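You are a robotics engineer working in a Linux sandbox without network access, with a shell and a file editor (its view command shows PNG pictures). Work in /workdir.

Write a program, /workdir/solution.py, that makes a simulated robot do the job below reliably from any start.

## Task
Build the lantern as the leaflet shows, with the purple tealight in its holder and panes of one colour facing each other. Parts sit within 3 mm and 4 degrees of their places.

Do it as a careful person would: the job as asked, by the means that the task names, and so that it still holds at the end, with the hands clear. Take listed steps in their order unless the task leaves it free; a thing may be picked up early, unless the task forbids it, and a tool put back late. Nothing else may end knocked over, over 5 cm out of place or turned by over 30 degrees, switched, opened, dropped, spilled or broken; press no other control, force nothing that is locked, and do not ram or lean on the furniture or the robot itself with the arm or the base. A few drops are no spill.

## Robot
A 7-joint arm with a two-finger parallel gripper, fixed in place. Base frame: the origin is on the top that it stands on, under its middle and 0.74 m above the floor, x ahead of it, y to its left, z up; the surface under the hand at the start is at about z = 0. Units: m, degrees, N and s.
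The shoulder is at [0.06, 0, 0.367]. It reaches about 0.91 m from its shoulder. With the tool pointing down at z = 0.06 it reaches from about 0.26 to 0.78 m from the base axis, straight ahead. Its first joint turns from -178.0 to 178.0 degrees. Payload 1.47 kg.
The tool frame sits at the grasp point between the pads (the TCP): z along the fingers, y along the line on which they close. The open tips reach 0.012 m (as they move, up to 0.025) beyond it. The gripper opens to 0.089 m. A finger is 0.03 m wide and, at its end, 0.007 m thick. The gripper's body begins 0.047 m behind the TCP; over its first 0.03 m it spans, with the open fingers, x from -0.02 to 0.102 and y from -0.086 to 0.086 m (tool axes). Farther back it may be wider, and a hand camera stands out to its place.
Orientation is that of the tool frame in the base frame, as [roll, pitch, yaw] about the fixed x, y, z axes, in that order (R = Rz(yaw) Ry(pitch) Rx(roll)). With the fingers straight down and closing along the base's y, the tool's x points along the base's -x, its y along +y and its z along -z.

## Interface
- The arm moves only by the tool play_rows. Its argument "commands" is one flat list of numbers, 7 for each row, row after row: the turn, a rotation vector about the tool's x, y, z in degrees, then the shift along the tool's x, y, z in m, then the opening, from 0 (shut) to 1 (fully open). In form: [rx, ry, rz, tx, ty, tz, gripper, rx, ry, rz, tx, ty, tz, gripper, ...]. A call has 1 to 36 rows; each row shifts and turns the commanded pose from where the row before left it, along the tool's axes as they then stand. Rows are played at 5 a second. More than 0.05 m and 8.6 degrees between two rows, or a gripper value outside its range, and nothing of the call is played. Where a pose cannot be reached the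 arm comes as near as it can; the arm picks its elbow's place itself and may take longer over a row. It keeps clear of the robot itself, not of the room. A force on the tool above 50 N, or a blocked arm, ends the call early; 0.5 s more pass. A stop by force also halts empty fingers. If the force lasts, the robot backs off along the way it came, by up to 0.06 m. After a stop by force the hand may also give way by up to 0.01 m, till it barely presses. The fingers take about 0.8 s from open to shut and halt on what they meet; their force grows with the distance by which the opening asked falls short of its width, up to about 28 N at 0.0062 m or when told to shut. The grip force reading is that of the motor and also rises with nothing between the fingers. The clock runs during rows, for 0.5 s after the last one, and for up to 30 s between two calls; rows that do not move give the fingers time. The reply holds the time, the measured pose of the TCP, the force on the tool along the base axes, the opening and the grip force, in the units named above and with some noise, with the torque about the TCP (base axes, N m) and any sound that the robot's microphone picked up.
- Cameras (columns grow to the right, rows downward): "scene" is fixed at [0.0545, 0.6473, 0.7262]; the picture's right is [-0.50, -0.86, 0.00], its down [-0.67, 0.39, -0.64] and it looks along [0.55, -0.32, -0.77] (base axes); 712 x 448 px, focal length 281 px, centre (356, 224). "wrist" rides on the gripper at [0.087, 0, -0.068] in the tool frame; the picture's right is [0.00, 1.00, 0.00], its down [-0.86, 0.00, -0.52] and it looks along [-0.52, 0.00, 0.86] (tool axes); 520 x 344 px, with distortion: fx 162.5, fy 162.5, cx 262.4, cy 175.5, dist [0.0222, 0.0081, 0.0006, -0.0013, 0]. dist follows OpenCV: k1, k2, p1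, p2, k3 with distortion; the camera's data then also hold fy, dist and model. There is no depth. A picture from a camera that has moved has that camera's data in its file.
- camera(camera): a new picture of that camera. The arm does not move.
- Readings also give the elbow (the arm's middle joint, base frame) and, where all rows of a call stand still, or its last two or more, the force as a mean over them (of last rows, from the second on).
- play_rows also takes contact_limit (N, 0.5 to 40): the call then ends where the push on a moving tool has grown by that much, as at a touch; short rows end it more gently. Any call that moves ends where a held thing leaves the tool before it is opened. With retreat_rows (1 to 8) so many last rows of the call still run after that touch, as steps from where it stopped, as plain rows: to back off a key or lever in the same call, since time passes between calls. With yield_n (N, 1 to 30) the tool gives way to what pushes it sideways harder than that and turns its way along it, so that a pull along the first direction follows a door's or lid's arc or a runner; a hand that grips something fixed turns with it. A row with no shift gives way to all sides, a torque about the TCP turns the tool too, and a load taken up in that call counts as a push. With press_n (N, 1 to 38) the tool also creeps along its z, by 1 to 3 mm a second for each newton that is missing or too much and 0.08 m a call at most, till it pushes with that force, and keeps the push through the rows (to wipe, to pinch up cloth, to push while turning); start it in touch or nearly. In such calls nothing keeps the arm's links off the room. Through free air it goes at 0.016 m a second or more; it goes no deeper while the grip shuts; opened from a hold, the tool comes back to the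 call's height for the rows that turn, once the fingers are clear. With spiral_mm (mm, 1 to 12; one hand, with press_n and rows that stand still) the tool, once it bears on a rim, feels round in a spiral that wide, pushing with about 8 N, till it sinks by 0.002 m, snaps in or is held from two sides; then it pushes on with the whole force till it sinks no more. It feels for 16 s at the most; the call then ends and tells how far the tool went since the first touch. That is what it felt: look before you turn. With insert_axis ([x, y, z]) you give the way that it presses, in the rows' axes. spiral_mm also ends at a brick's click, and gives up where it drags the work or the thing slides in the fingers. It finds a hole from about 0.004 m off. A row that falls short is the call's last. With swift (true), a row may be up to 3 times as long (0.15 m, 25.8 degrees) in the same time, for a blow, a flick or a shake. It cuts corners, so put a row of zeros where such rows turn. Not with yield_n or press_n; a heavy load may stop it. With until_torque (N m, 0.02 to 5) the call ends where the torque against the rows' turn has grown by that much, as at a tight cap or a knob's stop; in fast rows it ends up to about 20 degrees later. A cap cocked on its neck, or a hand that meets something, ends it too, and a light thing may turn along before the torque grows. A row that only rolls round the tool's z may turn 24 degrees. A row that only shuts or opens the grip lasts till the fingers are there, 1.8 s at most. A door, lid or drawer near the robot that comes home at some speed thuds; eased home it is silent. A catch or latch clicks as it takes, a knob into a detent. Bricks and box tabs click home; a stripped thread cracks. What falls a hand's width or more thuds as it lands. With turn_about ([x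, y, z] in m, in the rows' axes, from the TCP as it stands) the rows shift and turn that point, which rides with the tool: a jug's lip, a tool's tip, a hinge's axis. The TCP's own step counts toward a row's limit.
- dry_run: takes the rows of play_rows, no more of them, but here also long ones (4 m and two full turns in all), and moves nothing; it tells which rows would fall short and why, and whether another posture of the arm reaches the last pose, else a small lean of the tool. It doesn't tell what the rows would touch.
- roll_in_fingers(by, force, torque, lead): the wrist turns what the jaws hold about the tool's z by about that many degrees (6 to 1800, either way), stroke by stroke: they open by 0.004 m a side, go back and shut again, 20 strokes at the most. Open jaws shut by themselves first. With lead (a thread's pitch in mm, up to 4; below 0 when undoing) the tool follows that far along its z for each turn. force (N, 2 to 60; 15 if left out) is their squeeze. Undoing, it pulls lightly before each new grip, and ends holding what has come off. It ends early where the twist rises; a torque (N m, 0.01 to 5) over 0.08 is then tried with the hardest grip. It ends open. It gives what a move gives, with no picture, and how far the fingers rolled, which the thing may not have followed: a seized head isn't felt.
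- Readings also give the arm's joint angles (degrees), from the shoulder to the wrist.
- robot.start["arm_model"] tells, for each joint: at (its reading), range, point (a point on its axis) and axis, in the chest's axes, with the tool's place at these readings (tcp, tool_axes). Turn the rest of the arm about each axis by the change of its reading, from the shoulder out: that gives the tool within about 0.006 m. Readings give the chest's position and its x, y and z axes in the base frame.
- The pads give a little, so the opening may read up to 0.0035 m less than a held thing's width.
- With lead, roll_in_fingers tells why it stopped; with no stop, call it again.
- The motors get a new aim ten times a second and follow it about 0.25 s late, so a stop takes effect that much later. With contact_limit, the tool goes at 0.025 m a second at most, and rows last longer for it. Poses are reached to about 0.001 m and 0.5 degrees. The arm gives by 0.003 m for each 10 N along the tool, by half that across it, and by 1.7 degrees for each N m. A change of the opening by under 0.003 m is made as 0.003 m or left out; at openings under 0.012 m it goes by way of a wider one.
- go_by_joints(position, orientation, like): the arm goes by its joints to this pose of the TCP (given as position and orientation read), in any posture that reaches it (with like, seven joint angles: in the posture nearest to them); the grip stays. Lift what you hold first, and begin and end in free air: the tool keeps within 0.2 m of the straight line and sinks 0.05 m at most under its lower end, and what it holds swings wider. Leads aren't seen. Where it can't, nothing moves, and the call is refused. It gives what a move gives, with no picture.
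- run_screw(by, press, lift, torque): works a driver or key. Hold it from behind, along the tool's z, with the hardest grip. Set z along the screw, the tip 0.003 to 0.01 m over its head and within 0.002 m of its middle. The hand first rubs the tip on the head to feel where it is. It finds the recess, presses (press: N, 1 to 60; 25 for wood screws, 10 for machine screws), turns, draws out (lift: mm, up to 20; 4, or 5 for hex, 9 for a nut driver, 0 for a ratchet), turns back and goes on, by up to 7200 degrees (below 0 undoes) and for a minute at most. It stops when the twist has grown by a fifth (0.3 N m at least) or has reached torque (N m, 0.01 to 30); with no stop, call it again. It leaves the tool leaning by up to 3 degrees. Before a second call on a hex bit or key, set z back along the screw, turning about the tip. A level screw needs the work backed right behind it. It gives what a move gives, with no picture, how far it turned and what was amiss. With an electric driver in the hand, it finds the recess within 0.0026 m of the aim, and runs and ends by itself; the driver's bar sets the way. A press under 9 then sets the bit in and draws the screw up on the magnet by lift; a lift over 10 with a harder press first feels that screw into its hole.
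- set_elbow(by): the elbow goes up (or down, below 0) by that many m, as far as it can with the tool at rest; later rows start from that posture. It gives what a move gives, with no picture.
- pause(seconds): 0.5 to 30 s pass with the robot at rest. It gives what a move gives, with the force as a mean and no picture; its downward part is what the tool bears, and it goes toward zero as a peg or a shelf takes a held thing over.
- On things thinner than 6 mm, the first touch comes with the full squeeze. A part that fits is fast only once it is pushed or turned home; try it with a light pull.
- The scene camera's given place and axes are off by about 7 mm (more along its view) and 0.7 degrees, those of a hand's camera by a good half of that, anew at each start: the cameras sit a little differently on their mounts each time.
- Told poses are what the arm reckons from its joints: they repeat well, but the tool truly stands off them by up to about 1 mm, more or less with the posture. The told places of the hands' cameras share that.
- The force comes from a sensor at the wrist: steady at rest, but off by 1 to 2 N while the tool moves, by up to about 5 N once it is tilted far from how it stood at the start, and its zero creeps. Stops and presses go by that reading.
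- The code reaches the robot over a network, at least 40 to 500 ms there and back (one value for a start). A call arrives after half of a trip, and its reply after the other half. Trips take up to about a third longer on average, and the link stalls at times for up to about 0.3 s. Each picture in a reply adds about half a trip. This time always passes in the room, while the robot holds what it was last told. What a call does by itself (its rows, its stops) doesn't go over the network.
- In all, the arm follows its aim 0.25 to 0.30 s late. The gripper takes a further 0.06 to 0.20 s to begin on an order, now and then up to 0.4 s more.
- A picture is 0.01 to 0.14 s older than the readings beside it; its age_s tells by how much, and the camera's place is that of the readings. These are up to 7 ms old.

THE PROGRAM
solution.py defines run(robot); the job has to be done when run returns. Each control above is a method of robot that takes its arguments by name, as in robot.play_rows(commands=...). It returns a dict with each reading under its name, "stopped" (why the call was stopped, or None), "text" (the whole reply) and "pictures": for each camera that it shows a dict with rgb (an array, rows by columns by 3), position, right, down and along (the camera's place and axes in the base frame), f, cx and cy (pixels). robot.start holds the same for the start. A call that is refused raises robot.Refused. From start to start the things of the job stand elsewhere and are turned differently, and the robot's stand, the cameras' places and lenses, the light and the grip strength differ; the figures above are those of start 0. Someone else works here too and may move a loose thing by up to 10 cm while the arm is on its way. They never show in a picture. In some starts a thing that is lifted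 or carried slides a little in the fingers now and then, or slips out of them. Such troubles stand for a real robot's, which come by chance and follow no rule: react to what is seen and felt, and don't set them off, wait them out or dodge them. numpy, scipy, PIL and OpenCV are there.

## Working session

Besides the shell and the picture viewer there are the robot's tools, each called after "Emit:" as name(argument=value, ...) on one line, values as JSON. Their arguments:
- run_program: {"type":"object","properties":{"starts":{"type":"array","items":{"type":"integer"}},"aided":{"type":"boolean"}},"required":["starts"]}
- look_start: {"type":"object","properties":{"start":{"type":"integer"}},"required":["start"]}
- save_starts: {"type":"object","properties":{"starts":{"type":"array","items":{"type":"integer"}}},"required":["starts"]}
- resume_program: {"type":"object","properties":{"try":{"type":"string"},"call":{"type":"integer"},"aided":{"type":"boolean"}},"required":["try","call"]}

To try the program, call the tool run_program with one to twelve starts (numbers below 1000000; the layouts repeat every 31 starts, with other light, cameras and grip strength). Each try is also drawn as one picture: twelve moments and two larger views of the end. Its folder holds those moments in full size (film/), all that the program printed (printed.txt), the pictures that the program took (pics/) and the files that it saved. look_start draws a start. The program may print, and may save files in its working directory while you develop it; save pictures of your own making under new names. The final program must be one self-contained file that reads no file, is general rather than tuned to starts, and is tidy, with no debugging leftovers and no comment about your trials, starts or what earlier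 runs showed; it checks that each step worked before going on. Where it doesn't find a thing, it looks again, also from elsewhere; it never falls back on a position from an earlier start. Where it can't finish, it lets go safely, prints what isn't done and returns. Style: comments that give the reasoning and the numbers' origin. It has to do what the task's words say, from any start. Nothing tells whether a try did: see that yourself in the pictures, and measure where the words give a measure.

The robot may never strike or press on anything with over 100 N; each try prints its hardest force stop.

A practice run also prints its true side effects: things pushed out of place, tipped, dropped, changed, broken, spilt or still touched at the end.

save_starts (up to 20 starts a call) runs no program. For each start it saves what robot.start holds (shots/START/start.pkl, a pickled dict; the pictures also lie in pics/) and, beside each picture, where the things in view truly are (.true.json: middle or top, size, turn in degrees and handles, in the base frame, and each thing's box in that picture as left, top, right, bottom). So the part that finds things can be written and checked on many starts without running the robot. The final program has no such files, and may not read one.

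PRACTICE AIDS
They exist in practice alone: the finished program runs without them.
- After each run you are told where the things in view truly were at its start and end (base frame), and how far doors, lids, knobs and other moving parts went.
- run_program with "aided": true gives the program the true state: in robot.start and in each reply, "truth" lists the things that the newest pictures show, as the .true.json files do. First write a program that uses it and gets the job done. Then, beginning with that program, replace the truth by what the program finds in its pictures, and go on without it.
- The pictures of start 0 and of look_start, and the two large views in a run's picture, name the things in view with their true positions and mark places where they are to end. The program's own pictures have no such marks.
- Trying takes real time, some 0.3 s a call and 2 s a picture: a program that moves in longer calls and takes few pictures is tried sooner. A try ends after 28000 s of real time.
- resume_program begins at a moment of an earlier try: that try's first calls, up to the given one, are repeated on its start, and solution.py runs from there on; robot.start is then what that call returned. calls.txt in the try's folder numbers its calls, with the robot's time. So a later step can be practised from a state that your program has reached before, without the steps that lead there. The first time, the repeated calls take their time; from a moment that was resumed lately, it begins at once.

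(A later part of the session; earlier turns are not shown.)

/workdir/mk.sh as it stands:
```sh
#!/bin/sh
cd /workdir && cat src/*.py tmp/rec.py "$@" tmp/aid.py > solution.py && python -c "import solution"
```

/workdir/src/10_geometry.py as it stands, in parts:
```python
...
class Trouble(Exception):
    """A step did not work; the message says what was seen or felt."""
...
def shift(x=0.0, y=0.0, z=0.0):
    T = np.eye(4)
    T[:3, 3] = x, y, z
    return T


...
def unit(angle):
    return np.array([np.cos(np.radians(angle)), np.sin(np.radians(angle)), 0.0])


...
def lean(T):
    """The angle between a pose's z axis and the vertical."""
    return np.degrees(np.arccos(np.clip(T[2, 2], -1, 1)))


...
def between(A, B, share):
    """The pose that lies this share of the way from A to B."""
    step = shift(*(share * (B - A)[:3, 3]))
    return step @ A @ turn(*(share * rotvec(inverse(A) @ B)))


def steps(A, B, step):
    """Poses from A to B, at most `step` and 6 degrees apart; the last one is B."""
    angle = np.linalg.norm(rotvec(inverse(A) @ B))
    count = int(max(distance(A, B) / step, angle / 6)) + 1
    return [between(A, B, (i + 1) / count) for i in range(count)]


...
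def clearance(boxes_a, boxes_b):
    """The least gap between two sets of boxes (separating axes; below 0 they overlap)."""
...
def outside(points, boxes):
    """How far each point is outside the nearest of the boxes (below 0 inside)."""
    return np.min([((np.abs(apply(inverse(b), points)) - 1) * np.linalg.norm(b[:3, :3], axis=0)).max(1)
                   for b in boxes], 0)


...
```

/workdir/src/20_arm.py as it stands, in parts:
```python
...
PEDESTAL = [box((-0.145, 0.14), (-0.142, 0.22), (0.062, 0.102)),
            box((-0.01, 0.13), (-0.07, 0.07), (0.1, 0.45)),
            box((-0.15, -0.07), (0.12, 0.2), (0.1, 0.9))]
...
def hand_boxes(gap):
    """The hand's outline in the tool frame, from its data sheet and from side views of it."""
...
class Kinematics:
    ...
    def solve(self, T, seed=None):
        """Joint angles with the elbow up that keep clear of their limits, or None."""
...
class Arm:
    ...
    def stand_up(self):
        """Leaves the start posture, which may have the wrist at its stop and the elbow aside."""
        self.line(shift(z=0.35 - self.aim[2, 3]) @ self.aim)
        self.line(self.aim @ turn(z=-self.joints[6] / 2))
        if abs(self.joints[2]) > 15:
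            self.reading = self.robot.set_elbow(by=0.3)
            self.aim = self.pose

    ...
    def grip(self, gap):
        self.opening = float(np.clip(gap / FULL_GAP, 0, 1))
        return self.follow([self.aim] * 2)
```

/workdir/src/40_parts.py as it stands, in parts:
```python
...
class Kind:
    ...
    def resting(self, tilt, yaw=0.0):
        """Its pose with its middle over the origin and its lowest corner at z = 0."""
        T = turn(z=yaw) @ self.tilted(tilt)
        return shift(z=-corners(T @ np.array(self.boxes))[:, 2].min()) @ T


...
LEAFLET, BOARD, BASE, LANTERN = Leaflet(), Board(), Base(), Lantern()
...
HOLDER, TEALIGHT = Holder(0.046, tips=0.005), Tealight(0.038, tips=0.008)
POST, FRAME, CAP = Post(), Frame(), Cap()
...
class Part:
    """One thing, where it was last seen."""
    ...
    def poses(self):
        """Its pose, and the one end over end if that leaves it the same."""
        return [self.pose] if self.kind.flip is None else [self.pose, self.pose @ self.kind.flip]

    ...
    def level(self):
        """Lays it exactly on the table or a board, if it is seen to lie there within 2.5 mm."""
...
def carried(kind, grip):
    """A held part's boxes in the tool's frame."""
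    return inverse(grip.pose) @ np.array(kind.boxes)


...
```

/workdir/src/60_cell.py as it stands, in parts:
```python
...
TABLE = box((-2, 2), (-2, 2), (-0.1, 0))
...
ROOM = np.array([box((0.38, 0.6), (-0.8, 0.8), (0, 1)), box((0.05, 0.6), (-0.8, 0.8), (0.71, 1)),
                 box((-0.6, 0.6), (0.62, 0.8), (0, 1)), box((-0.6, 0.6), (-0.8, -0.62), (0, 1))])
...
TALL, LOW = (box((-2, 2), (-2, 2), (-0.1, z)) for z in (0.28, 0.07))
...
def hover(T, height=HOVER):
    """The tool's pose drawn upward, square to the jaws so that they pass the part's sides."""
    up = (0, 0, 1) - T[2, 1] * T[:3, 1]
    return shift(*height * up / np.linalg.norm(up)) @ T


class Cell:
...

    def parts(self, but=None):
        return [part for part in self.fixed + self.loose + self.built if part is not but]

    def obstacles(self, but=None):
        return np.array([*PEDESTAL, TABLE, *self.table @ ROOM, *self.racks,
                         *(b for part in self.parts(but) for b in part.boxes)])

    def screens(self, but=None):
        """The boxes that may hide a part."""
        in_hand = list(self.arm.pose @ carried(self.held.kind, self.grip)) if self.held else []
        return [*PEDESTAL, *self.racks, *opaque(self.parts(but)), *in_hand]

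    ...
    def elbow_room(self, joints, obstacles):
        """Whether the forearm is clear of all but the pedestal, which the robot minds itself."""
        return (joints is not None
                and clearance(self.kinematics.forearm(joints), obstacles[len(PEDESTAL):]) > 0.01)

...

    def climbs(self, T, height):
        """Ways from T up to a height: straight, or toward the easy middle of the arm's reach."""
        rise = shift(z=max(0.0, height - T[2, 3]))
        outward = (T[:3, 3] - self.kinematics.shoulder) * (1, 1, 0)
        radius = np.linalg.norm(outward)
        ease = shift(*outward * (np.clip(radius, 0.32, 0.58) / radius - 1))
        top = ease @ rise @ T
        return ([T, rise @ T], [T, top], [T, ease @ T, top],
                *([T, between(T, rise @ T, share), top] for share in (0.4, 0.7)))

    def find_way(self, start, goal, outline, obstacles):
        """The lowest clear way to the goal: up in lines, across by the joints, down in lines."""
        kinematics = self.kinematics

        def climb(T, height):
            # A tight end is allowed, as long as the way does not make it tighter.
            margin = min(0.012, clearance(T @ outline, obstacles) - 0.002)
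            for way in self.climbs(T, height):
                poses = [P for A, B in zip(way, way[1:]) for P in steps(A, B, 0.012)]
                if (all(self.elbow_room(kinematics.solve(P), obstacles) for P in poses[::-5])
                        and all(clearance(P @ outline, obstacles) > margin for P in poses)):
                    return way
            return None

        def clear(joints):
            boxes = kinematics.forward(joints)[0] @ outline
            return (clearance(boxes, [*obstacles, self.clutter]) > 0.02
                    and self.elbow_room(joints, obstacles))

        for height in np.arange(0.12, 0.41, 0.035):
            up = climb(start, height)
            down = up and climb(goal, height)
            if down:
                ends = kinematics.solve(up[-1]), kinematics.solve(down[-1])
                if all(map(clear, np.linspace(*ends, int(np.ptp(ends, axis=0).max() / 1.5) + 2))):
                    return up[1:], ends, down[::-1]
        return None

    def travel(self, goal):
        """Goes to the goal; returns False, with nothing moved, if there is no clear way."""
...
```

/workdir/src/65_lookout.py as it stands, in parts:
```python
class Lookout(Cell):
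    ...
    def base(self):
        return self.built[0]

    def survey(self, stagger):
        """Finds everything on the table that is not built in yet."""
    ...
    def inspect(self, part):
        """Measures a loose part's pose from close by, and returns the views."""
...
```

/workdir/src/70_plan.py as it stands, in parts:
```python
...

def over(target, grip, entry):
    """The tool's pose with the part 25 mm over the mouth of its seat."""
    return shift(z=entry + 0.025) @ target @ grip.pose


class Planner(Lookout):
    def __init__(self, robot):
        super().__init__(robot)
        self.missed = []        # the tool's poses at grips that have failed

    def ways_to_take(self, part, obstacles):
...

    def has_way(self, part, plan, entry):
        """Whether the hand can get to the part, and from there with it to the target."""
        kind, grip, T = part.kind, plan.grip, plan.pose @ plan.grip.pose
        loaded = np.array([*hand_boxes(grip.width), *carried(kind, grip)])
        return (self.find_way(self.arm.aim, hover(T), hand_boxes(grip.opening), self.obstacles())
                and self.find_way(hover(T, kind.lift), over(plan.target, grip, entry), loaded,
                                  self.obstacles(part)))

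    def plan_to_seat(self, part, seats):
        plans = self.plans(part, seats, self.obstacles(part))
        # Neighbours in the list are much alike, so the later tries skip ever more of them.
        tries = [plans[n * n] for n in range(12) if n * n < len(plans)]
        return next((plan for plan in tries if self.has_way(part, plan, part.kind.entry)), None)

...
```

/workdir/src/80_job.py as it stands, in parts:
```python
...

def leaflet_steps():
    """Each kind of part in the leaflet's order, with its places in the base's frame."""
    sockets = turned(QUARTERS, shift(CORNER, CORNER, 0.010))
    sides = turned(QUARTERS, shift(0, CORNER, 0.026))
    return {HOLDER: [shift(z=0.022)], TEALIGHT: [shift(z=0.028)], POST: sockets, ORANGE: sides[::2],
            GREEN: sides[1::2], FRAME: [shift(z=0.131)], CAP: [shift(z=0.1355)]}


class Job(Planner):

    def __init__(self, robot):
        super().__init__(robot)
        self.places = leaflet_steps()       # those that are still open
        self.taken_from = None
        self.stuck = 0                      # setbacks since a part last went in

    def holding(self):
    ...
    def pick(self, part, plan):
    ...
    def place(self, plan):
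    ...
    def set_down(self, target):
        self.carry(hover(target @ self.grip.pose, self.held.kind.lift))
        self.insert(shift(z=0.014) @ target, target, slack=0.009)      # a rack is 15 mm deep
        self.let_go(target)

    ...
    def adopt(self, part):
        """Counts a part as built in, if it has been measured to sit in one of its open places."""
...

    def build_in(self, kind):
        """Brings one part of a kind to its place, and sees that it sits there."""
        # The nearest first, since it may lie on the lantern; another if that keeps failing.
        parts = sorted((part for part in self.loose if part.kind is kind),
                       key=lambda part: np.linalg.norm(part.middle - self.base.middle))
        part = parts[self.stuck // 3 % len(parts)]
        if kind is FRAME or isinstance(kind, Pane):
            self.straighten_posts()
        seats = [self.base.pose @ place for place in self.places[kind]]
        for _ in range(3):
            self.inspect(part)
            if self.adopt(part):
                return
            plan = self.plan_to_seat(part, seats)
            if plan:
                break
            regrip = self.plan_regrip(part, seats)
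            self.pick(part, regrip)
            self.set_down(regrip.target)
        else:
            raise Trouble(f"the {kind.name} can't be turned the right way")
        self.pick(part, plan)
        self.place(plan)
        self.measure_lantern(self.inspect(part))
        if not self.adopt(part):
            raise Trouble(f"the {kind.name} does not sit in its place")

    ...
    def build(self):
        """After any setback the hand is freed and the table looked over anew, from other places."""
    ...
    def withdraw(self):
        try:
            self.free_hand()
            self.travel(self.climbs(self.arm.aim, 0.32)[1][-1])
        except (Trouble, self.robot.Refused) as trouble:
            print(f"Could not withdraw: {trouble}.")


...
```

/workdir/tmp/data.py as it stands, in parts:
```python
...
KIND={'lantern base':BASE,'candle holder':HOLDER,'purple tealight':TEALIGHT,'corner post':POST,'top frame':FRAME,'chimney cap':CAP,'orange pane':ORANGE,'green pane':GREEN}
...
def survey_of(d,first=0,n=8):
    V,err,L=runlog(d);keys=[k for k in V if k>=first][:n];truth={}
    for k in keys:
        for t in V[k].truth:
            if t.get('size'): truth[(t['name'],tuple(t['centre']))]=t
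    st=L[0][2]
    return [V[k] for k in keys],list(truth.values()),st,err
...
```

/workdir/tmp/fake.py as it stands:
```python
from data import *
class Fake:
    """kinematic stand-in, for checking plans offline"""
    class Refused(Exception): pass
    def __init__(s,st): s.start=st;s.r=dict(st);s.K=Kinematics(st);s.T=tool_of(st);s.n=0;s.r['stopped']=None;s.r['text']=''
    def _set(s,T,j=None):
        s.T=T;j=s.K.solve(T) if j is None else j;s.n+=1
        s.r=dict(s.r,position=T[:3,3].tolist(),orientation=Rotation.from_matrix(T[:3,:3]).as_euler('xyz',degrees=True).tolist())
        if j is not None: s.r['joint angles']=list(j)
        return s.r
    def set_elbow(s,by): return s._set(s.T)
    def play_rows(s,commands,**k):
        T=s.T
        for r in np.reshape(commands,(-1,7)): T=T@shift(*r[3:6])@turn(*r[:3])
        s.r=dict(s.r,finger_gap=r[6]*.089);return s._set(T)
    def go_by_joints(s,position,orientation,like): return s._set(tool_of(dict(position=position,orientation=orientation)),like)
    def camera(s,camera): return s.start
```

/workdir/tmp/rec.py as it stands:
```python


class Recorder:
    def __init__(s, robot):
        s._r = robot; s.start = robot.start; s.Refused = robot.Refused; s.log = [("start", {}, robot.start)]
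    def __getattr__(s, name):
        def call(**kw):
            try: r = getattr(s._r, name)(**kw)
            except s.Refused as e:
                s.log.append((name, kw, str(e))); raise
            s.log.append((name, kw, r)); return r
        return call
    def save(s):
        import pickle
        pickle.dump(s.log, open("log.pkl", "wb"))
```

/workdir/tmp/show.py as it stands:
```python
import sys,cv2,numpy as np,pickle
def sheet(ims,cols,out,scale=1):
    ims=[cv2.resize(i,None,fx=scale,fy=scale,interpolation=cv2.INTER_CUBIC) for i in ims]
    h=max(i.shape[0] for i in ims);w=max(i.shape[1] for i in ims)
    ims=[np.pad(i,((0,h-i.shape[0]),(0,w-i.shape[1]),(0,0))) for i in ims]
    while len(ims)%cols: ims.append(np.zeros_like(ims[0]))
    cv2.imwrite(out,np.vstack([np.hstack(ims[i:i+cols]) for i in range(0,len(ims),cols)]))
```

View /workdir/tmp/a.png

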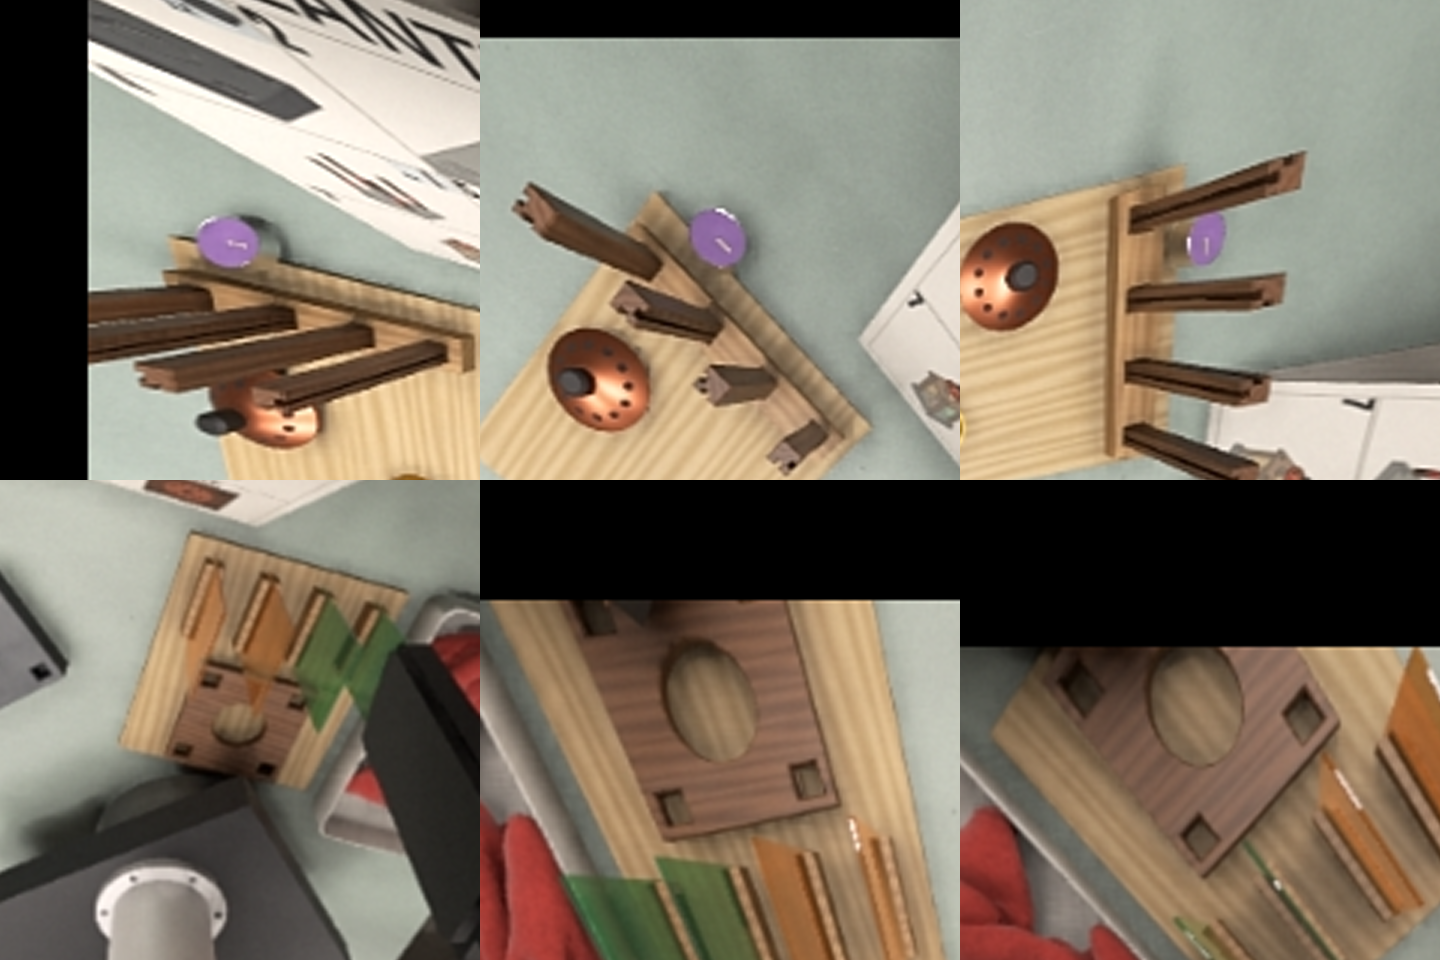

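```bash
cd /workdir && cat > tmp/t2.py <<'E'
from fake import *
import data,time
G=Job.build.__globals__;G['note']=lambda *a: print('   ',*a) if 'plans' in a[0] else None;G['err']=lambda p:''
def setup(d):
    vs,tr,st,e=survey_of(d);j=Job(Fake(st));j.arm.stand_up();j.clutter=LOW
    f='/workdir/tmp/cache_'+os.path.basename(d)+'.pkl'
    allk=[*KIND.values(),LEAFLET,BOARD]
    if not os.path.exists(f):
        j.look_over_table=lambda stagger: vs
        j.survey(0)
        pickle.dump(([[(p.kind.name,p.pose) for p in l] for l in (j.fixed,j.loose,j.built)],j.racks,j.spots),open(f,'wb'))
    ls,j.racks,j.spots=pickle.load(open(f,'rb'))
    j.fixed,j.loose,j.built=[[Part([k for k in allk if k.name==n][0],T) for n,T in l] for l in ls]
    for p in j.loose: p.level()
    return j
if __name__=='__main__':
  j=setup(sys.argv[1])
  for kind,places in j.places.items():
    while places:
        p=min([p for p in j.loose if p.kind is kind],key=lambda p:np.linalg.norm(p.middle-j.base.middle))
        t=time.time();plan=j.plan_to_seat(p,[j.base.pose@q for q in places]);print(kind.name,round(time.time()-t,1),plan and round(180-lean(plan.grip.pose)))
        p.pose=j.base.pose@places[0] if not plan else plan.target;j.adopt(p)
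E
cat > tmp/t2.sh <<'E'
for s in "$@"; do echo -n "$s: "; python tmp/t2.py runs/017_start$s 2>&1 | awk '/plans/{printf "%.1f ",$3; next}{printf "%s p%s; ",substr($1,1,4),$NF}END{print ""}'; done
E
(sh tmp/t2.sh 12 31 32 33 > tmp/o1.txt & sh tmp/t2.sh 36 37 38 42 > tmp/o2.txt; wait); cat tmp/o1.txt tmp/o2.txt
cat > tmp/t3.py <<'E'
from t2 import *
j=setup('runs/017_start37');kind=FRAME
j.loose=[p for p in j.loose if p.kind is kind];p=j.loose[0];ob=j.obstacles(p)
for c,pose,g in j.ways_to_take(p,ob)[:4]:
        T=pose@g.pose;h=hand_boxes(g.opening)
        print(round(c,1),T[:3,3],T[:3,2],T[:3,0],[round(clearance(hover(T,z)@h,j.obstacles())*1000) for z in np.arange(0,.3,.03)],[j.kinematics.solve(hover(T,z)) is not None for z in (.1,.2,.3)],bool(j.find_way(j.arm.aim,hover(T),h,j.obstacles())))
        L=np.array([*hand_boxes(g.width),*carried(p.kind,g)]);print('    ',[round(clearance(hover(T,z)@L,ob)*1000) for z in np.arange(kind.lift,.3,.03)])
        for way in j.climbs(hover(T,kind.lift),.19):
            ps=[P for A, B in zip(way, way[1:]) for P in steps(A, B, 0.012)]
            print('      ',[round(clearance(P@L,ob)*1000) for P in ps],all(j.kinematics.solve(P) is not None for P in ps))
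print(len(j.spots))
E
python tmp/t3.py
```

```text
12: 2.4 hold p0; 0.0 teal pNone; 0.5 post p0; 0.5 post p0; 1.4 post p0; 4.3 post p20; 2.1 oran p0; 2.1 oran p0; 2.1 gree p0; 1.4 gree p0; 1.5 top p10; 0.1 cap p0; 
31: 4.6 hold p30; 3.2 teal p0; 0.4 post p0; 1.4 post p0; 1.6 post p0; 2.8 post p10; 2.1 oran p0; 2.1 oran p0; 2.1 gree p0; 1.3 gree p0; 1.6 top pNone; 0.0 cap p0; 
32: 4.6 hold p0; 5.1 teal p20; 0.4 post p0; 1.6 post p0; 2.0 post p0; 4.1 post p10; 2.1 oran p0; 2.1 oran p0; 2.1 gree p0; 1.2 gree p0; 2.9 top p20; 0.0 cap p0; 
33: 2.4 hold p0; 6.1 teal p10; 1.2 post p0; 0.4 post p0; 0.6 post p0; 2.2 post p0; 2.1 oran p0; 2.1 oran p0; 2.3 gree p0; 1.3 gree p0; 0.5 top p0; 0.6 cap p0; 
36: 3.4 hold p10; 6.7 teal p30; 0.8 post p0; 1.1 post p0; 3.0 post p10; 5.0 post p20; 2.7 oran p0; 2.4 oran p10; 3.4 gree p0; 5.1 gree p30; 0.8 top p0; 1.2 cap p10; 
37: 6.2 hold p10; 3.6 teal p0; 0.9 post p0; 0.8 post p0; 1.9 post p0; 1.2 post p0; 2.0 oran p0; 1.9 oran p0; 2.4 gree p0; 1.5 gree p0; 6.9 top pNone; 0.0 cap p0; 
38: 2.4 hold p0; 2.9 teal p0; 1.3 post p0; 1.7 post p0; 0.6 post p0; 3.9 post p10; 2.0 oran p0; 2.1 oran p0; 2.3 gree p0; 1.5 gree p0; 1.3 top p10; 1.0 cap p0; 
42: 2.4 hold p0; 4.5 teal p0; 1.3 post p0; 1.6 post p0; 3.6 post p10; 5.4 post p30; 3.6 oran p0; 2.1 oran p0; 2.2 gree p0; 1.4 gree p0; 1.5 top p10; 1.0 cap p10; 
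6.9 [ 0.18 -0.11  0.05] [-0.36  0.34 -0.87] [ 0.62 -0.61 -0.49] [4, 4, 5, 20, 30, 30, 30, 30, 30, 30] [True, True, True] True
     [4, -17, -4, 3, 3, 3, 3, 3, 3, 3]
       [2, -10, -21, -20, -9, 2, 3, 3, 3, 3, 3] True
       [6, -2, -9, -16, -9, 1, 10, 19, 28, 30, 30, 30, 30, 30, 30, 27, 23] True
       [12, 12, 12, 12, 12, 12, 12, 12, 6, -5, -15, -25, -26, -26, -26, -20, -15, -10, -4, 1, 7, 12, 17, 23] True
       [3, -7, -17, -25, -15, -10, -5, 0, 5, 9, 14, 19, 29, 30, 30, 30, 30, 30, 29, 23] True
       [2, -9, -19, -21, -11, 0, 3, 3, 14, 25, 30, 30, 30, 30, 30, 30, 30, 30, 30, 30, 30, 23] True
72
```

```bash
cd /workdir && python - <<'E'
p='src/60_cell.py';s=open(p).read()
old=s[s.index('    def parts(self, but=None):'):s.index('    def screens(self')]
new='''    def parts(self, *but):
        return [part for part in self.fixed + self.loose + self.built if part not in but]

    def obstacles(self, *but):
        return np.array([*PEDESTAL, TABLE, *self.table @ ROOM, *self.racks,
                         *(b for part in self.parts(*but) for b in part.boxes)])

'''
s=s.replace(old,new)
old=s[s.index('    def climbs(self, T, height):'):s.index('    def find_way(')]
new='''    def eased(self, T, height):
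        """T raised to a height, and drawn into the easy middle of the arm's reach."""
        outward = (T[:3, 3] - self.kinematics.shoulder) * (1, 1, 0)
        radius = np.linalg.norm(outward)
        ease = outward * (np.clip(radius, 0.32, 0.58) / radius - 1)
        return shift(*ease[:2], max(0.0, height - T[2, 3])) @ T

    def climbs(self, T, height):
        """Ways from T up to a height: straight, toward easier reach, or first out from under something."""
        top = self.eased(T, height)
        rise = shift(z=(top - T)[2, 3])
        yield [T, rise @ T]
        for share in (0.0, 0.4, 0.7):
            yield [T, between(T, rise @ T, share), top]
        for length, angle in itertools.product((0.04, 0.08), range(0, 360, 45)):
            aside = shift(*length * unit(angle)) @ T
            yield [T, aside, rise @ aside]

'''
s=s.replace(old,new)
s=s.replace('''                if (all(self.elbow_room(kinematics.solve(P), obstacles) for P in poses[::-5])
                        and all(clearance(P @ outline, obstacles) > margin for P in poses)):
''','''                if (all(clearance(P @ outline, obstacles) > margin for P in poses)
                        and all(self.elbow_room(kinematics.solve(P), obstacles) for P in poses[::-5])):
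''')
open(p,'w').write(s)

p='src/70_plan.py';s=open(p).read()
old=s[s.index('    def has_way(self'):]
new='''    def has_way(self, part, plan, entry, gone=()):
        """Whether the hand can get to the part, and from there with it to the target."""
        kind, grip, T = part.kind, plan.grip, plan.pose @ plan.grip.pose
        loaded = np.array([*hand_boxes(grip.width), *carried(kind, grip)])
        return (self.find_way(self.arm.aim, hover(T), hand_boxes(grip.opening), self.obstacles(*gone))
                and self.find_way(hover(T, kind.lift), over(plan.target, grip, entry), loaded,
                                  self.obstacles(part, *gone)))

    def seats(self, kind):
        return [self.base.pose @ place for place in self.places[kind]]

    def plan_to_seat(self, part, gone=()):
        """A plan that brings a part to one of its open seats, once the parts `gone` are away."""
        plans = self.plans(part, self.seats(part.kind), self.obstacles(part, *gone))
        # Neighbours in the list are much alike, so the later tries skip ever more of them.
        tries = [plans[n * n] for n in range(12) if n * n < len(plans)]
        return next((plan for plan in tries if self.has_way(part, plan, part.kind.entry, gone)), None)

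    def plan_set_down(self, part):
        """A plan that sets a part on the bare table, so that it can go from there to its seat."""
        kind, obstacles = part.kind, self.obstacles(part)
        spots = self.spots[outside(self.spots, [b for other in self.loose for b in other.boxes]) > 0.09]
        reach = np.linalg.norm((spots - self.kinematics.shoulder)[:, :2], axis=1)
        order = np.argsort(4 * abs(reach - 0.45) + np.linalg.norm(spots - part.middle, axis=1))
        for spot, tilt in itertools.product(spots[order[:9:3]], kind.stands):
            targets = [shift(*spot) @ kind.resting(tilt, yaw) for yaw in range(0, 360, 45)]
            tried = []
            for plan in self.plans(part, targets, obstacles):
                if len(tried) < 8 and not any(np.allclose(plan.target, T) for T in tried):
                    tried.append(plan.target)
                    if (self.has_way(part, plan, 0)
                            and self.plans(Part(kind, plan.target), self.seats(kind), obstacles)):
                        return plan
        return None

    def in_the_way(self, part):
        """One of the fewest loose parts that have to go before a part can be taken."""
        apart = {other: np.linalg.norm(other.middle - part.middle) for other in self.loose}
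        near = [other for other in sorted(apart, key=apart.get)[1:5] if apart[other] < 0.16]
        for size in (1, 2, 3):
            for group in itertools.combinations(near, size):
                if self.plan_to_seat(part, group):
                    return group[0]
        raise Trouble(f"there is no way to bring the {part.kind.name} to its place")


'''
s=s.replace(old,new)
s=s.replace('''        self.missed = []        # the tool's poses at grips that have failed
''','''        self.places = leaflet_steps()       # those that are still open
        self.missed = []                    # the tool's poses at grips that have failed
''')
j=open('src/80_job.py').read()
ls=j[j.index('def leaflet_steps():'):j.index('class Job(Planner):')]
j=j.replace(ls,'')
s=s.replace('def over(target',ls+'def over(target')
open(p,'w').write(s)
j=j.replace('''        self.places = leaflet_steps()       # those that are still open
''','')
old=j[j.index('        seats = [self.base.pose @ place for place in self.places[kind]]'):j.index('        self.pick(part, plan)\n        self.place(plan)')]
new='''        for _ in range(5):
            self.inspect(part)
            if self.adopt(part):
                return
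            plan = self.plan_to_seat(part)
            if plan:
                break
            if not self.set_aside(part):
                other = self.in_the_way(part)
                self.inspect(other)
                if not self.set_aside(other):
                    raise Trouble(f"a {other.kind.name} is in the way of the {kind.name}")
        else:
            raise Trouble(f"the {kind.name} can't be taken the right way")
'''
j=j.replace(old,new)
j=j.replace('''    def build_in(self, kind):''','''    def set_aside(self, part):
        """Moves a part to where it is easier to take; returns False if there is no way to."""
        plan = self.plan_set_down(part)
        if plan:
            self.pick(part, plan)
            self.set_down(plan.target)
        return bool(plan)

    def build_in(self, kind):''')
j=j.replace("self.travel(self.climbs(self.arm.aim, 0.32)[1][-1])","self.travel(self.eased(self.arm.aim, 0.32))")
open('src/80_job.py','w').write(j)
p='tmp/t2.py';s=open(p).read()
s=s.replace("j.plan_to_seat(p,[j.base.pose@q for q in places])","j.plan_to_seat(p)")
open(p,'w').write(s)
E
sh tmp/t2.sh 31 37
cat > tmp/t3.py <<'E'
from t2 import *
j=setup('runs/017_start12');p=[p for p in j.loose if p.kind is TEALIGHT][0]
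for _ in range(4):
    t=time.time();plan=j.plan_to_seat(p)
    if plan: T=plan.pose@plan.grip.pose;print('ok',T[:3,2],T[:3,0],180-lean(plan.grip.pose),j.kinematics.solve(T));break
    print(j.plan_set_down(p));o=j.in_the_way(p);pl=j.plan_set_down(o);print(o.kind.name,o.middle,pl.target[:3,3],time.time()-t);o.pose=pl.target
E
python tmp/t3.py | grep -v 'plans 0'
```

```text
31: 4.6 hold p30; 3.2 teal p0; 0.4 post p0; 1.4 post p0; 1.6 post p0; 2.8 post p10; 2.1 oran p0; 2.1 oran p0; 2.1 gree p0; 1.3 gree p0; 1.6 top p10; 0.0 cap p0; 
37: 6.2 hold p10; 3.6 teal p0; 0.9 post p0; 0.8 post p0; 1.9 post p0; 1.2 post p0; 2.0 oran p0; 1.9 oran p0; 2.4 gree p0; 1.5 gree p0; 6.9 top p30; 0.0 cap p0; 
None
      plans 80 7.224608122201607
      plans 28 2.625029523202146
      plans 44 0.1292323862628287
post [0.76 0.21 0.08] [0.4  0.27 0.  ] 4.281404495239258
None
      plans 80 7.224608122201607
      plans 57 1.250811200570445
      plans 32 0.18686064974883182
post [0.72 0.17 0.08] [ 0.38 -0.34  0.  ] 4.3358070850372314
      plans 80 7.224608122201607
ok [ 0.19  0.01 -0.98] [ 0.87 -0.47  0.17] 30.0 [13.17 72.13 -1.28 53.79 -1.03 43.06 41.3 ]
```

```bash
cd /workdir && ./mk.sh
```

```text
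(no output)
```

Emit:
run_program(starts=[0,1,3,5,6,12], aided=true)

```text
start 0: the program ran to its end; ended at 1326 s after 806 calls; force stops 0; side effects: none; picture: runs/018_start0/film.png
truly, at the start (base frame, m): lantern base middle [0.494, -0.019, 0.013], turned -144.0 degrees; corner post middle [0.748, 0.201, 0.076], turned 45.0 degrees; orange pane middle [0.366, -0.149, 0.062], turned -54.0 degrees; corner post middle [0.71, 0.162, 0.076], turned 135.0 degrees; green pane middle [0.279, -0.213, 0.062], turned -54.0 degrees; corner post middle [0.672, 0.124, 0.076], turned 45.0 degrees; orange pane middle [0.322, -0.181, 0.062], turned -54.0 degrees; corner post middle [0.634, 0.086, 0.076], turned 135.0 degrees; green pane middle [0.235, -0.245, 0.062], turned -54.0 degrees; candle holder middle [0.654, 0.358, 0.012], turned 133.0 degrees; purple tealight middle [0.559, 0.134, 0.017], turned 140.0 degrees; top frame middle [0.225, -0.098, 0.022], turned -144.0 degrees; chimney cap middle [0.632, 0.271, 0.032], turned 45.0 degrees; lantern leaflet middle [0.639, -0.158, 0.133], turned -139.0 degrees; pane board middle [0.256, -0.14, 0.014], turned -144.0 degrees
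truly, at the end (base frame, m): lantern base middle [0.494, -0.019, 0.013], turned -144.0 degrees; corner post middle [0.484, -0.083, 0.075], turned 37.0 degrees; orange pane middle [0.366, -0.149, 0.062], turned -54.0 degrees; corner post middle [0.788, 0.116, 0.008], turned 110.0 degrees; green pane middle [0.279, -0.213, 0.062], turned -54.0 degrees; corner post middle [0.558, -0.029, 0.075], turned -145.0 degrees; orange pane middle [0.322, -0.181, 0.062], turned -54.0 degrees; corner post middle [0.504, 0.046, 0.075], turned -144.0 degrees; green pane middle [0.235, -0.245, 0.062], turned -54.0 degrees; candle holder middle [0.494, -0.019, 0.029], turned 72.0 degrees; purple tealight middle [0.494, -0.019, 0.036], turned 10.0 degrees; top frame middle [0.225, -0.098, 0.022], turned -144.0 degrees; chimney cap middle [0.657, 0.26, 0.032], turned 29.0 degrees; post board middle [0.635, 0.2, 0.013], turned -144.0 degrees; lantern leaflet middle [0.639, -0.158, 0.133], turned -139.0 degrees
Setback: the post has been moved.
Setback: the post has been moved.
Setback: the jaws did not close on the post as they should.
Setback: the jaws did not close on the post as they should.
Setback: the post does not go in.
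Setback: there is no way to bring the post to its place.
Setback: there is no way to bring the post to its place.
Setback: there is no way to bring the post to its place.
Setback: there is no way to bring the post to its place.
Setback: there is no way to bring the post to its place.
Setback: there is no way to bring the post to its place.
Setback: there is no way to bring the post to its place.
Not done; still to go in: 1 post, 2 orange pane, 2 green pane, 1 top frame, 1 cap.

start 1: the program ran to its end; ended at 2457 s after 1622 calls; force stops 0; side effects: none; picture: runs/018_start1/film.png
truly, at the start (base frame, m): lantern base middle [0.417, 0.108, 0.013], turned 149.0 degrees; corner post middle [0.754, 0.194, 0.076], turned 43.0 degrees; orange pane middle [0.339, -0.122, 0.062], turned -43.0 degrees; corner post middle [0.715, 0.158, 0.076], turned 133.0 degrees; green pane middle [0.265, -0.201, 0.062], turned -43.0 degrees; corner post middle [0.675, 0.121, 0.076], turned 43.0 degrees; orange pane middle [0.302, -0.162, 0.062], turned -43.0 degrees; corner post middle [0.635, 0.084, 0.076], turned 133.0 degrees; green pane middle [0.229, -0.241, 0.062], turned -43.0 degrees; candle holder middle [0.665, 0.22, 0.016], turned 122.0 degrees; purple tealight middle [0.614, 0.149, 0.017], turned -108.0 degrees; top frame middle [0.192, -0.098, 0.022], turned -133.0 degrees; chimney cap middle [0.636, 0.326, 0.032], turned -19.0 degrees; lantern leaflet middle [0.606, -0.216, 0.133], turned -135.0 degrees; pane board middle [0.23, -0.134, 0.014], turned -133.0 degrees; wax board middle [0.438, -0.34, 0.745], turned -135.0 degrees
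truly, at the end (base frame, m): lantern base middle [0.416, 0.108, 0.013], turned 145.0 degrees; corner post middle [0.349, 0.217, 0.022], turned -130.0 degrees; orange pane middle [0.39, 0.07, 0.079], turned -35.0 degrees; corner post middle [0.48, 0.12, 0.075], turned 145.0 degrees; green pane middle [0.454, 0.083, 0.079], turned 55.0 degrees; corner post middle [0.352, 0.097, 0.075], turned -35.0 degrees; orange pane middle [0.442, 0.146, 0.079], turned -35.0 degrees; corner post middle [0.427, 0.044, 0.075], turned 56.0 degrees; green pane middle [0.224, -0.243, 0.062], turned -44.0 degrees; candle holder middle [0.416, 0.108, 0.029], turned 30.0 degrees; purple tealight middle [0.416, 0.107, 0.036], turned 138.0 degrees; top frame middle [0.192, -0.098, 0.022], turned -134.0 degrees; chimney cap middle [0.647, 0.324, 0.032], turned -21.0 degrees; red t-shirt middle [0.115, -0.337, 0.027], its own corners (two of the hem, then the upper outer ends) [[0.042, -0.373, 0.005], [0.097, -0.209, 0.006], [0.179, -0.31, 0.005], [0.109, -0.361, 0.005]], the middle of its top edge [0.181, -0.309, 0.006], 19% lying open; pane board middle [0.23, -0.134, 0.014], turned -134.0 degrees; plastic tray middle [0.092, -0.332, 0.018], turned -135.0 degrees
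Setback: the arm stopped on its way (stopped in row 7: the held thing left the tool; the commanded pose is now the measured one).
Setback: the post is not where it was seen.
Setback: the orange pane does not sit in its place.
Setback: the orange pane has been moved.
Setback: a orange pane was not found.
Setback: the orange pane does not sit in its place.
Setback: the green pane does not sit in its place.
Setback: the green pane is not where it was seen.
Setback: the green pane is not where it was seen.
Setback: the green pane is not where it was seen.
Setback: the green pane does not go in.
Setback: the green pane does not go in.
Not done; still to go in: 2 green pane, 1 top frame, 1 cap.

start 3: the program ran to its end; ended at 1744 s after 916 calls; force stops 0; side effects: none; picture: runs/018_start3/film.png
truly, at the start (base frame, m): lantern base middle [0.433, -0.011, 0.013], turned -11.0 degrees; corner post middle [0.748, 0.201, 0.076], turned 45.0 degrees; orange pane middle [0.368, -0.152, 0.062], turned -45.0 degrees; corner post middle [0.71, 0.163, 0.076], turned 135.0 degrees; green pane middle [0.291, -0.228, 0.062], turned -45.0 degrees; corner post middle [0.672, 0.124, 0.076], turned 45.0 degrees; orange pane middle [0.329, -0.19, 0.062], turned -45.0 degrees; corner post middle [0.634, 0.086, 0.076], turned 135.0 degrees; green pane middle [0.253, -0.266, 0.062], turned -45.0 degrees; candle holder middle [0.475, 0.189, 0.013], turned -24.0 degrees; purple tealight middle [0.566, 0.216, 0.017], turned -125.0 degrees; top frame middle [0.221, -0.122, 0.022], turned -135.0 degrees; chimney cap middle [0.717, 0.26, 0.032], turned -135.0 degrees; lantern leaflet middle [0.601, -0.189, 0.133], turned -133.0 degrees; pane board middle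 [0.258, -0.159, 0.014], turned -135.0 degrees; red t-shirt middle [0.115, -0.337, 0.027], its own corners (two of the hem, then the upper outer ends) [[0.042, -0.373, 0.005], [0.097, -0.209, 0.006], [0.179, -0.31, 0.005], [0.109, -0.361, 0.005]], the middle of its top edge [0.182, -0.309, 0.006], 19% lying open
truly, at the end (base frame, m): lantern base middle [0.433, -0.011, 0.013], turned -11.0 degrees; corner post middle [0.379, -0.047, 0.075], turned -11.0 degrees; orange pane middle [0.368, -0.152, 0.062], turned -45.0 degrees; corner post middle [0.629, 0.063, 0.086], turned 102.0 degrees; green pane middle [0.291, -0.228, 0.062], turned -45.0 degrees; corner post middle [0.396, 0.043, 0.075], turned -101.0 degrees; orange pane middle [0.329, -0.19, 0.062], turned -45.0 degrees; corner post middle [0.469, -0.065, 0.075], turned 79.0 degrees; green pane middle [0.253, -0.266, 0.062], turned -45.0 degrees; candle holder middle [0.432, -0.011, 0.029], turned -70.0 degrees; purple tealight middle [0.432, -0.011, 0.036], turned 84.0 degrees; top frame middle [0.221, -0.122, 0.022], turned -135.0 degrees; chimney cap middle [0.72, 0.23, 0.023], turned -164.0 degrees; lantern leaflet middle [0.601, -0.19, 0.133], turned -133.0 degrees; post board middle [0.568, 0.144, 0.027], turned -168.0 degrees; pane board middle [0.258, -0.159, 0.014], turned -135.0 degrees
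Setback: the jaws did not close on the tealight as they should.
Setback: the post is not where it was seen.
Setback: the lantern is not where it was.
Setback: the post does not go in.
Setback: the post has been moved.
Setback: the jaws did not close on the post as they should.
Setback: the post is not where it was seen.
Setback: the jaws did not close on the post as they should.
Setback: the post does not sit in its place.
Setback: the lantern is not where it was.
Setback: the post does not go in.
Setback: the post does not sit in its place.
Not done; still to go in: 3 post, 2 orange pane, 2 green pane, 1 top frame, 1 cap.

start 5: the program ran to its end; ended at 2101 s after 1465 calls; force stops 2, the hardest at 85 N; side effects: none; picture: runs/018_start5/film.png
truly, at the start (base frame, m): lantern base middle [0.272, -0.051, 0.013], turned 63.0 degrees; corner post middle [0.642, 0.095, 0.076], turned 45.0 degrees; orange pane middle [0.246, -0.237, 0.062], turned -42.0 degrees; corner post middle [0.604, 0.057, 0.076], turned 135.0 degrees; green pane middle [0.173, -0.318, 0.062], turned -42.0 degrees; corner post middle [0.566, 0.018, 0.076], turned 45.0 degrees; orange pane middle [0.21, -0.277, 0.062], turned -42.0 degrees; corner post middle [0.528, -0.02, 0.076], turned 135.0 degrees; green pane middle [0.137, -0.358, 0.062], turned -42.0 degrees; candle holder middle [0.426, 0.128, 0.016], turned 173.0 degrees; purple tealight middle [0.535, 0.047, 0.017], turned 40.0 degrees; top frame middle [0.098, -0.216, 0.022], turned -132.0 degrees; chimney cap middle [0.594, 0.174, 0.032], turned -54.0 degrees; lantern leaflet middle [0.486, -0.311, 0.133], turned -130.0 degrees; post board middle [0.52, 0.103, 0.013], turned -135.0 degrees; pane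 board middle [0.137, -0.251, 0.014], turned -132.0 degrees
truly, at the end (base frame, m): lantern base middle [0.272, -0.051, 0.013], turned 63.0 degrees; corner post middle [0.21, -0.07, 0.075], turned -27.0 degrees; orange pane middle [0.294, -0.01, 0.079], turned -27.0 degrees; corner post middle [0.252, 0.011, 0.075], turned -117.0 degrees; green pane middle [0.423, -0.104, 0.002], turned 135.0 degrees; corner post middle [0.334, -0.031, 0.075], turned 153.0 degrees; orange pane middle [0.25, -0.091, 0.079], turned -27.0 degrees; corner post middle [0.291, -0.113, 0.075], turned 62.0 degrees; green pane middle [0.158, -0.368, 0.062], turned -39.0 degrees; top frame middle [0.098, -0.215, 0.022], turned -129.0 degrees; chimney cap middle [0.594, 0.174, 0.032], turned -54.0 degrees; pane board middle [0.139, -0.248, 0.014], turned -129.0 degrees; red t-shirt middle [0.009, -0.443, 0.027], its own corners (two of the hem, then the upper outer ends) [[-0.064, -0.479, 0.005], [-0.009, -0.316, 0.006], [0.073, -0.416, 0.005], [0.003, -0.467, 0.005]], the middle of its top edge [0.075, -0.415, 0.006], 19% lying open; lantern leaflet middle [0.486, -0.311, 0.133], turned -130.0 degrees; plastic tray middle [-0.014, -0.438, 0.018], turned -135.0 degrees
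Setback: the post does not sit in its place.
Setback: the orange pane does not sit in its place.
Setback: the orange pane is not where it was seen.
Setback: the orange pane does not go in.
Setback: it found no way there; nothing moved.
Setback: the orange pane does not go in.
Setback: the arm stopped on its way (stopped in row 13: the force on the tool passed its limit at 64 N (the readings are from after the stop); the commanded pose is now the measured one).
Setback: the arm stopped on its way (stopped in row 13: the force on the tool passed its limit at 85 N (the readings are from after the stop); the commanded pose is now the measured one).
Setback: there is no way to bring the orange pane to its place.
Setback: the jaws did not close on the orange pane as they should.
Setback: it found no way there; nothing moved.
Setback: it found no way there; nothing moved.
Could not withdraw: it found no way there; nothing moved.
Not done; still to go in: 1 orange pane, 2 green pane, 1 top frame, 1 cap.

start 6: the program ran to its end; ended at 1857 s after 946 calls; force stops 0; side effects: none; picture: runs/018_start6/film.png
truly, at the start (base frame, m): lantern base middle [0.35, 0.051, 0.013], turned 1.0 degrees; corner post middle [0.677, 0.201, 0.076], turned 45.0 degrees; orange pane middle [0.3, -0.168, 0.062], turned -44.0 degrees; corner post middle [0.639, 0.162, 0.076], turned 135.0 degrees; green pane middle [0.225, -0.245, 0.062], turned -44.0 degrees; corner post middle [0.601, 0.124, 0.076], turned 45.0 degrees; orange pane middle [0.262, -0.206, 0.062], turned -44.0 degrees; corner post middle [0.563, 0.086, 0.076], turned 135.0 degrees; green pane middle [0.187, -0.284, 0.062], turned -44.0 degrees; candle holder middle [0.667, 0.27, 0.013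], turned 42.0 degrees; purple tealight middle [0.537, 0.172, 0.017], turned -176.0 degrees; top frame middle [0.154, -0.14, 0.022], turned -134.0 degrees; chimney cap middle [0.535, 0.288, 0.032], turned -40.0 degrees; lantern leaflet middle [0.553, -0.164, 0.133], turned -135.0 degrees; pane board middle [0.191, -0.177, 0.014], turned -134.0 degrees
truly, at the end (base frame, m): lantern base middle [0.35, 0.051, 0.013], turned 1.0 degrees; corner post middle [0.303, 0.096, 0.075], turned -88.0 degrees; orange pane middle [0.352, 0.005, 0.079], turned 2.0 degrees; corner post middle [0.395, 0.098, 0.075], turned -179.0 degrees; green pane middle [0.225, -0.245, 0.062], turned -44.0 degrees; corner post middle [0.305, 0.004, 0.075], turned 1.0 degrees; orange pane middle [0.35, 0.097, 0.079], turned 2.0 degrees; corner post middle [0.397, 0.006, 0.075], turned 91.0 degrees; green pane middle [0.187, -0.284, 0.062], turned -44.0 degrees; candle holder middle [0.35, 0.051, 0.029], turned 4.0 degrees; purple tealight middle [0.351, 0.051, 0.036], turned 92.0 degrees; top frame middle [0.154, -0.14, 0.022], turned -134.0 degrees; chimney cap middle [0.535, 0.287, 0.032], turned -40.0 degrees; post board middle [0.556, 0.207, 0.013], turned -135.0 degrees; lantern leaflet middle [0.553, -0.164, 0.133], turned -135.0 degrees
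Setback: the jaws did not close on the post as they should.
Setback: the jaws did not close on the post as they should.
Setback: the orange pane does not sit in its place.
Setback: a orange pane was not found.
Setback: the orange pane is not where it was seen.
Setback: the orange pane does not sit in its place.
Setback: a orange pane was not found.
Setback: there is no way to bring the orange pane to its place.
Setback: the orange pane is not where it was seen.
Setback: a orange pane was not found.
Setback: there is no way to bring the orange pane to its place.
Setback: the jaws did not close on the orange pane as they should.
Not done; still to go in: 1 orange pane, 2 green pane, 1 top frame, 1 cap.

start 12: the program ran to its end; ended at 1346 s after 810 calls; force stops 0; side effects: none; picture: runs/018_start12/film.png
truly, at the start (base frame, m): lantern base middle [0.477, 0.03, 0.013], turned 57.0 degrees; corner post middle [0.759, 0.21, 0.076], turned 46.0 degrees; orange pane middle [0.362, -0.139, 0.062], turned -55.0 degrees; corner post middle [0.721, 0.171, 0.076], turned 136.0 degrees; green pane middle [0.273, -0.201, 0.062], turned -55.0 degrees; corner post middle [0.684, 0.132, 0.076], turned 46.0 degrees; orange pane middle [0.317, -0.17, 0.062], turned -55.0 degrees; corner post middle [0.646, 0.094, 0.076], turned 136.0 degrees; green pane middle [0.229, -0.231, 0.062], turned -55.0 degrees; candle holder middle [0.555, 0.232, 0.016], turned -155.0 degrees; purple tealight middle [0.776, 0.161, 0.014], turned -138.0 degrees; top frame middle [0.223, -0.084, 0.022], turned -145.0 degrees; chimney cap middle [0.678, 0.261, 0.032], turned -63.0 degrees; lantern leaflet middle [0.634, -0.154, 0.133], turned -136.0 degrees; pane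 board middle [0.253, -0.127, 0.014], turned -145.0 degrees; post board middle [0.637, 0.216, 0.013], turned -134.0 degrees
truly, at the end (base frame, m): lantern base middle [0.482, -0.003, 0.013], turned 90.0 degrees; corner post middle [0.393, 0.272, 0.065], turned 45.0 degrees; orange pane middle [0.362, -0.139, 0.062], turned -55.0 degrees; corner post middle [0.383, -0.336, 0.065], turned 45.0 degrees; green pane middle [0.273, -0.201, 0.062], turned -55.0 degrees; corner post middle [0.711, 0.176, 0.008], turned -48.0 degrees; orange pane middle [0.317, -0.17, 0.062], turned -55.0 degrees; corner post middle [0.436, 0.043, 0.075], turned -89.0 degrees; green pane middle [0.229, -0.231, 0.062], turned -55.0 degrees; top frame middle [0.223, -0.084, 0.022], turned -145.0 degrees; chimney cap middle [0.616, 0.128, 0.04], turned -96.0 degrees; post board middle [0.55, 0.077, 0.039], turned -168.0 degrees; lantern leaflet middle [0.651, -0.178, 0.133], turned -140.0 degrees; pane board middle [0.253, -0.127, 0.014], turned -145.0 degrees
Setback: the post does not sit in its place.
Setback: the lantern is not where it was.
Could not put it back: the post does not go in.
Setback: the lantern is not where it was.
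Could not put it back: the post found nothing to rest on.
Setback: the lantern is not where it was.
Setback: the lantern is not where it was.
Setback: the lantern is not where it was.
Setback: the lantern is not where it was.
Setback: the lantern is not where it was.
Setback: the lantern is not where it was.
Setback: the lantern is not where it was.
Setback: the lantern is not where it was.
Setback: the lantern is not where it was.
Not done; still to go in: 3 post, 2 orange pane, 2 green pane, 1 top frame, 1 cap.
```

```bash
cd /workdir && f(){ awk -v n=$2 '{a[NR]=$0} /SETBACK/{c++; if(c==1){for(i=NR-n;i<=NR;i++)print a[i]; exit}}' runs/018_start$1/notes.txt | cut -c1-130; echo; }; f 0 12; f 3 7; f 6 7; f 12 20; f 5 10
```

```text
98   expect [0.2 -0.8 -1.3] 1.00 colour 0.86
101   gripped 36.30 [0.0 0.1 -0.1] [-0.0 -0.1 -0.1] [0.3 -0.2 0.3]
109   lantern moved [-0.5 0.2 -0.0] -0.01 0.78
114   try 0 0 True height -0.02 [-0.3 -0.1 0.3]
129 measured tealight 0.98 colour 0.82 <-0 0 -0 L0/0> 3
129   lantern moved [0.1 0.1 0.1] 0.04 0.89
129   misfit 0.32 0.20
137 measured post 0.76 colour 0.69 <-0 -4 -3 L1/0 y-46> 2
137   grooves 0.28 <-0 -4 -3 L1/0 y134>
137   plans 59 2.02
137 pick post tool lean 0.67 in part 0.00 at target 0.02 drop 0.00
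143   expect [1.3 4.0 0.8] 0.74 colour 0.76
143 SETBACK the post has been moved

71   lantern moved [0.3 0.8 -0.1] 0.04 0.88
71   misfit 0.95 3.96
78 measured tealight 0.99 colour 0.82 <0 -1 -1 L1/0> 3
78   plans 1275 2.42
78 pick tealight tool lean 0.00 in part 0.00 at target 0.03 drop 0.00
82   expect [-0.2 -0.8 -1.0] 1.00 colour 0.93
92   gripped 0.00 [-0.0 0.4 -0.1] [-0.2 0.2 0.1] [-0.7 -0.1 -0.3]
92 SETBACK the jaws did not close on the tealight as they should

139 measured post 0.80 colour 0.80 <0 -2 -0 L1/0 y-141> 2
139   grooves 0.00 <0 -2 -0 L1/0 y39>
142   grooves 0.54 <0 -2 -0 L1/0 y129>
142   plans 45 1.17
142 pick post tool lean 0.74 in part 0.00 at target 0.01 drop 0.00
146   expect [1.1 -0.9 -1.6] 0.49 colour 0.93
149   gripped 22.40 [-0.1 0.3 -0.2] [-0.0 -0.1 -0.1] [0.2 0.1 0.4]
149 SETBACK the jaws did not close on the post as they should

187 pick tealight tool lean 9.43 in part 30.00 at target 30.00 drop 0.00
191   expect [-0.4 0.8 -0.9] 1.00 colour 0.91
201   gripped 36.80 [-0.7 -0.3 -0.6] [-0.1 -0.1 -0.2] [-0.1 0.2 0.3]
215   lantern moved [-0.3 0.1 -0.0] 0.04 0.98
220   try 0 0 True height 0.26 [-0.7 -0.1 0.9]
237 measured tealight 0.98 colour 0.85 <-0 1 -1 L0/0> 3
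237   lantern moved [0.1 -0.1 -0.0] -0.06 0.92
237   misfit 0.64 0.22
247 measured post 0.91 colour 0.71 <0 -0 -0 L1/0 y-1> 2
247   grooves 0.22 <0 -0 -0 L1/0 y179>
247   plans 24 0.22
247 pick post tool lean 1.12 in part 0.00 at target 0.01 drop 0.00
252   expect [-0.5 0.6 -0.4] 0.93 colour 0.42
254   gripped 16.00 [-0.1 -0.1 -0.2] [-0.1 0.0 -0.0] [-0.2 0.7 0.3]
262   lantern moved [-0.1 0.3 0.0] 0.05 0.99
268   try 0 0 True height -0.41 [0.0 0.4 0.5]
277 measured post 0.88 colour 0.80 <-0 -0 -3 L0/0 y180> 2
277   grooves 0.19 <-0 -0 -3 L0/0 y180>
277   lantern moved [-0.1 -0.4 0.0] -0.04 0.94
277   misfit 3.33 0.59
277 SETBACK the post does not sit in its place

187   expect [0.5 0.2 -1.1] 0.98 colour 0.91
189   gripped 16.10 [-0.0 -0.0 -0.5] [-0.2 0.1 0.1] [0.0 0.0 0.2]
197   lantern moved [-0.1 -0.5 -0.0] 0.03 0.95
201   try 0 0 True height -0.55 [-1.1 -0.2 0.8]
212 measured post 0.90 colour 0.90 <-0 1 -1 L0/0 y174> 2
212   grooves 0.06 <-0 1 -1 L0/0 y174>
214   grooves 0.07 <-0 1 -1 L0/0 y174>
214   lantern moved [0.2 0.2 0.0] 0.01 0.86
214   post [44.9 -46.2 139.8] 0.87 <0 0 -0 L1/0 y179>
214   misfit 1.35 6.48
214 SETBACK the post does not sit in its place
```

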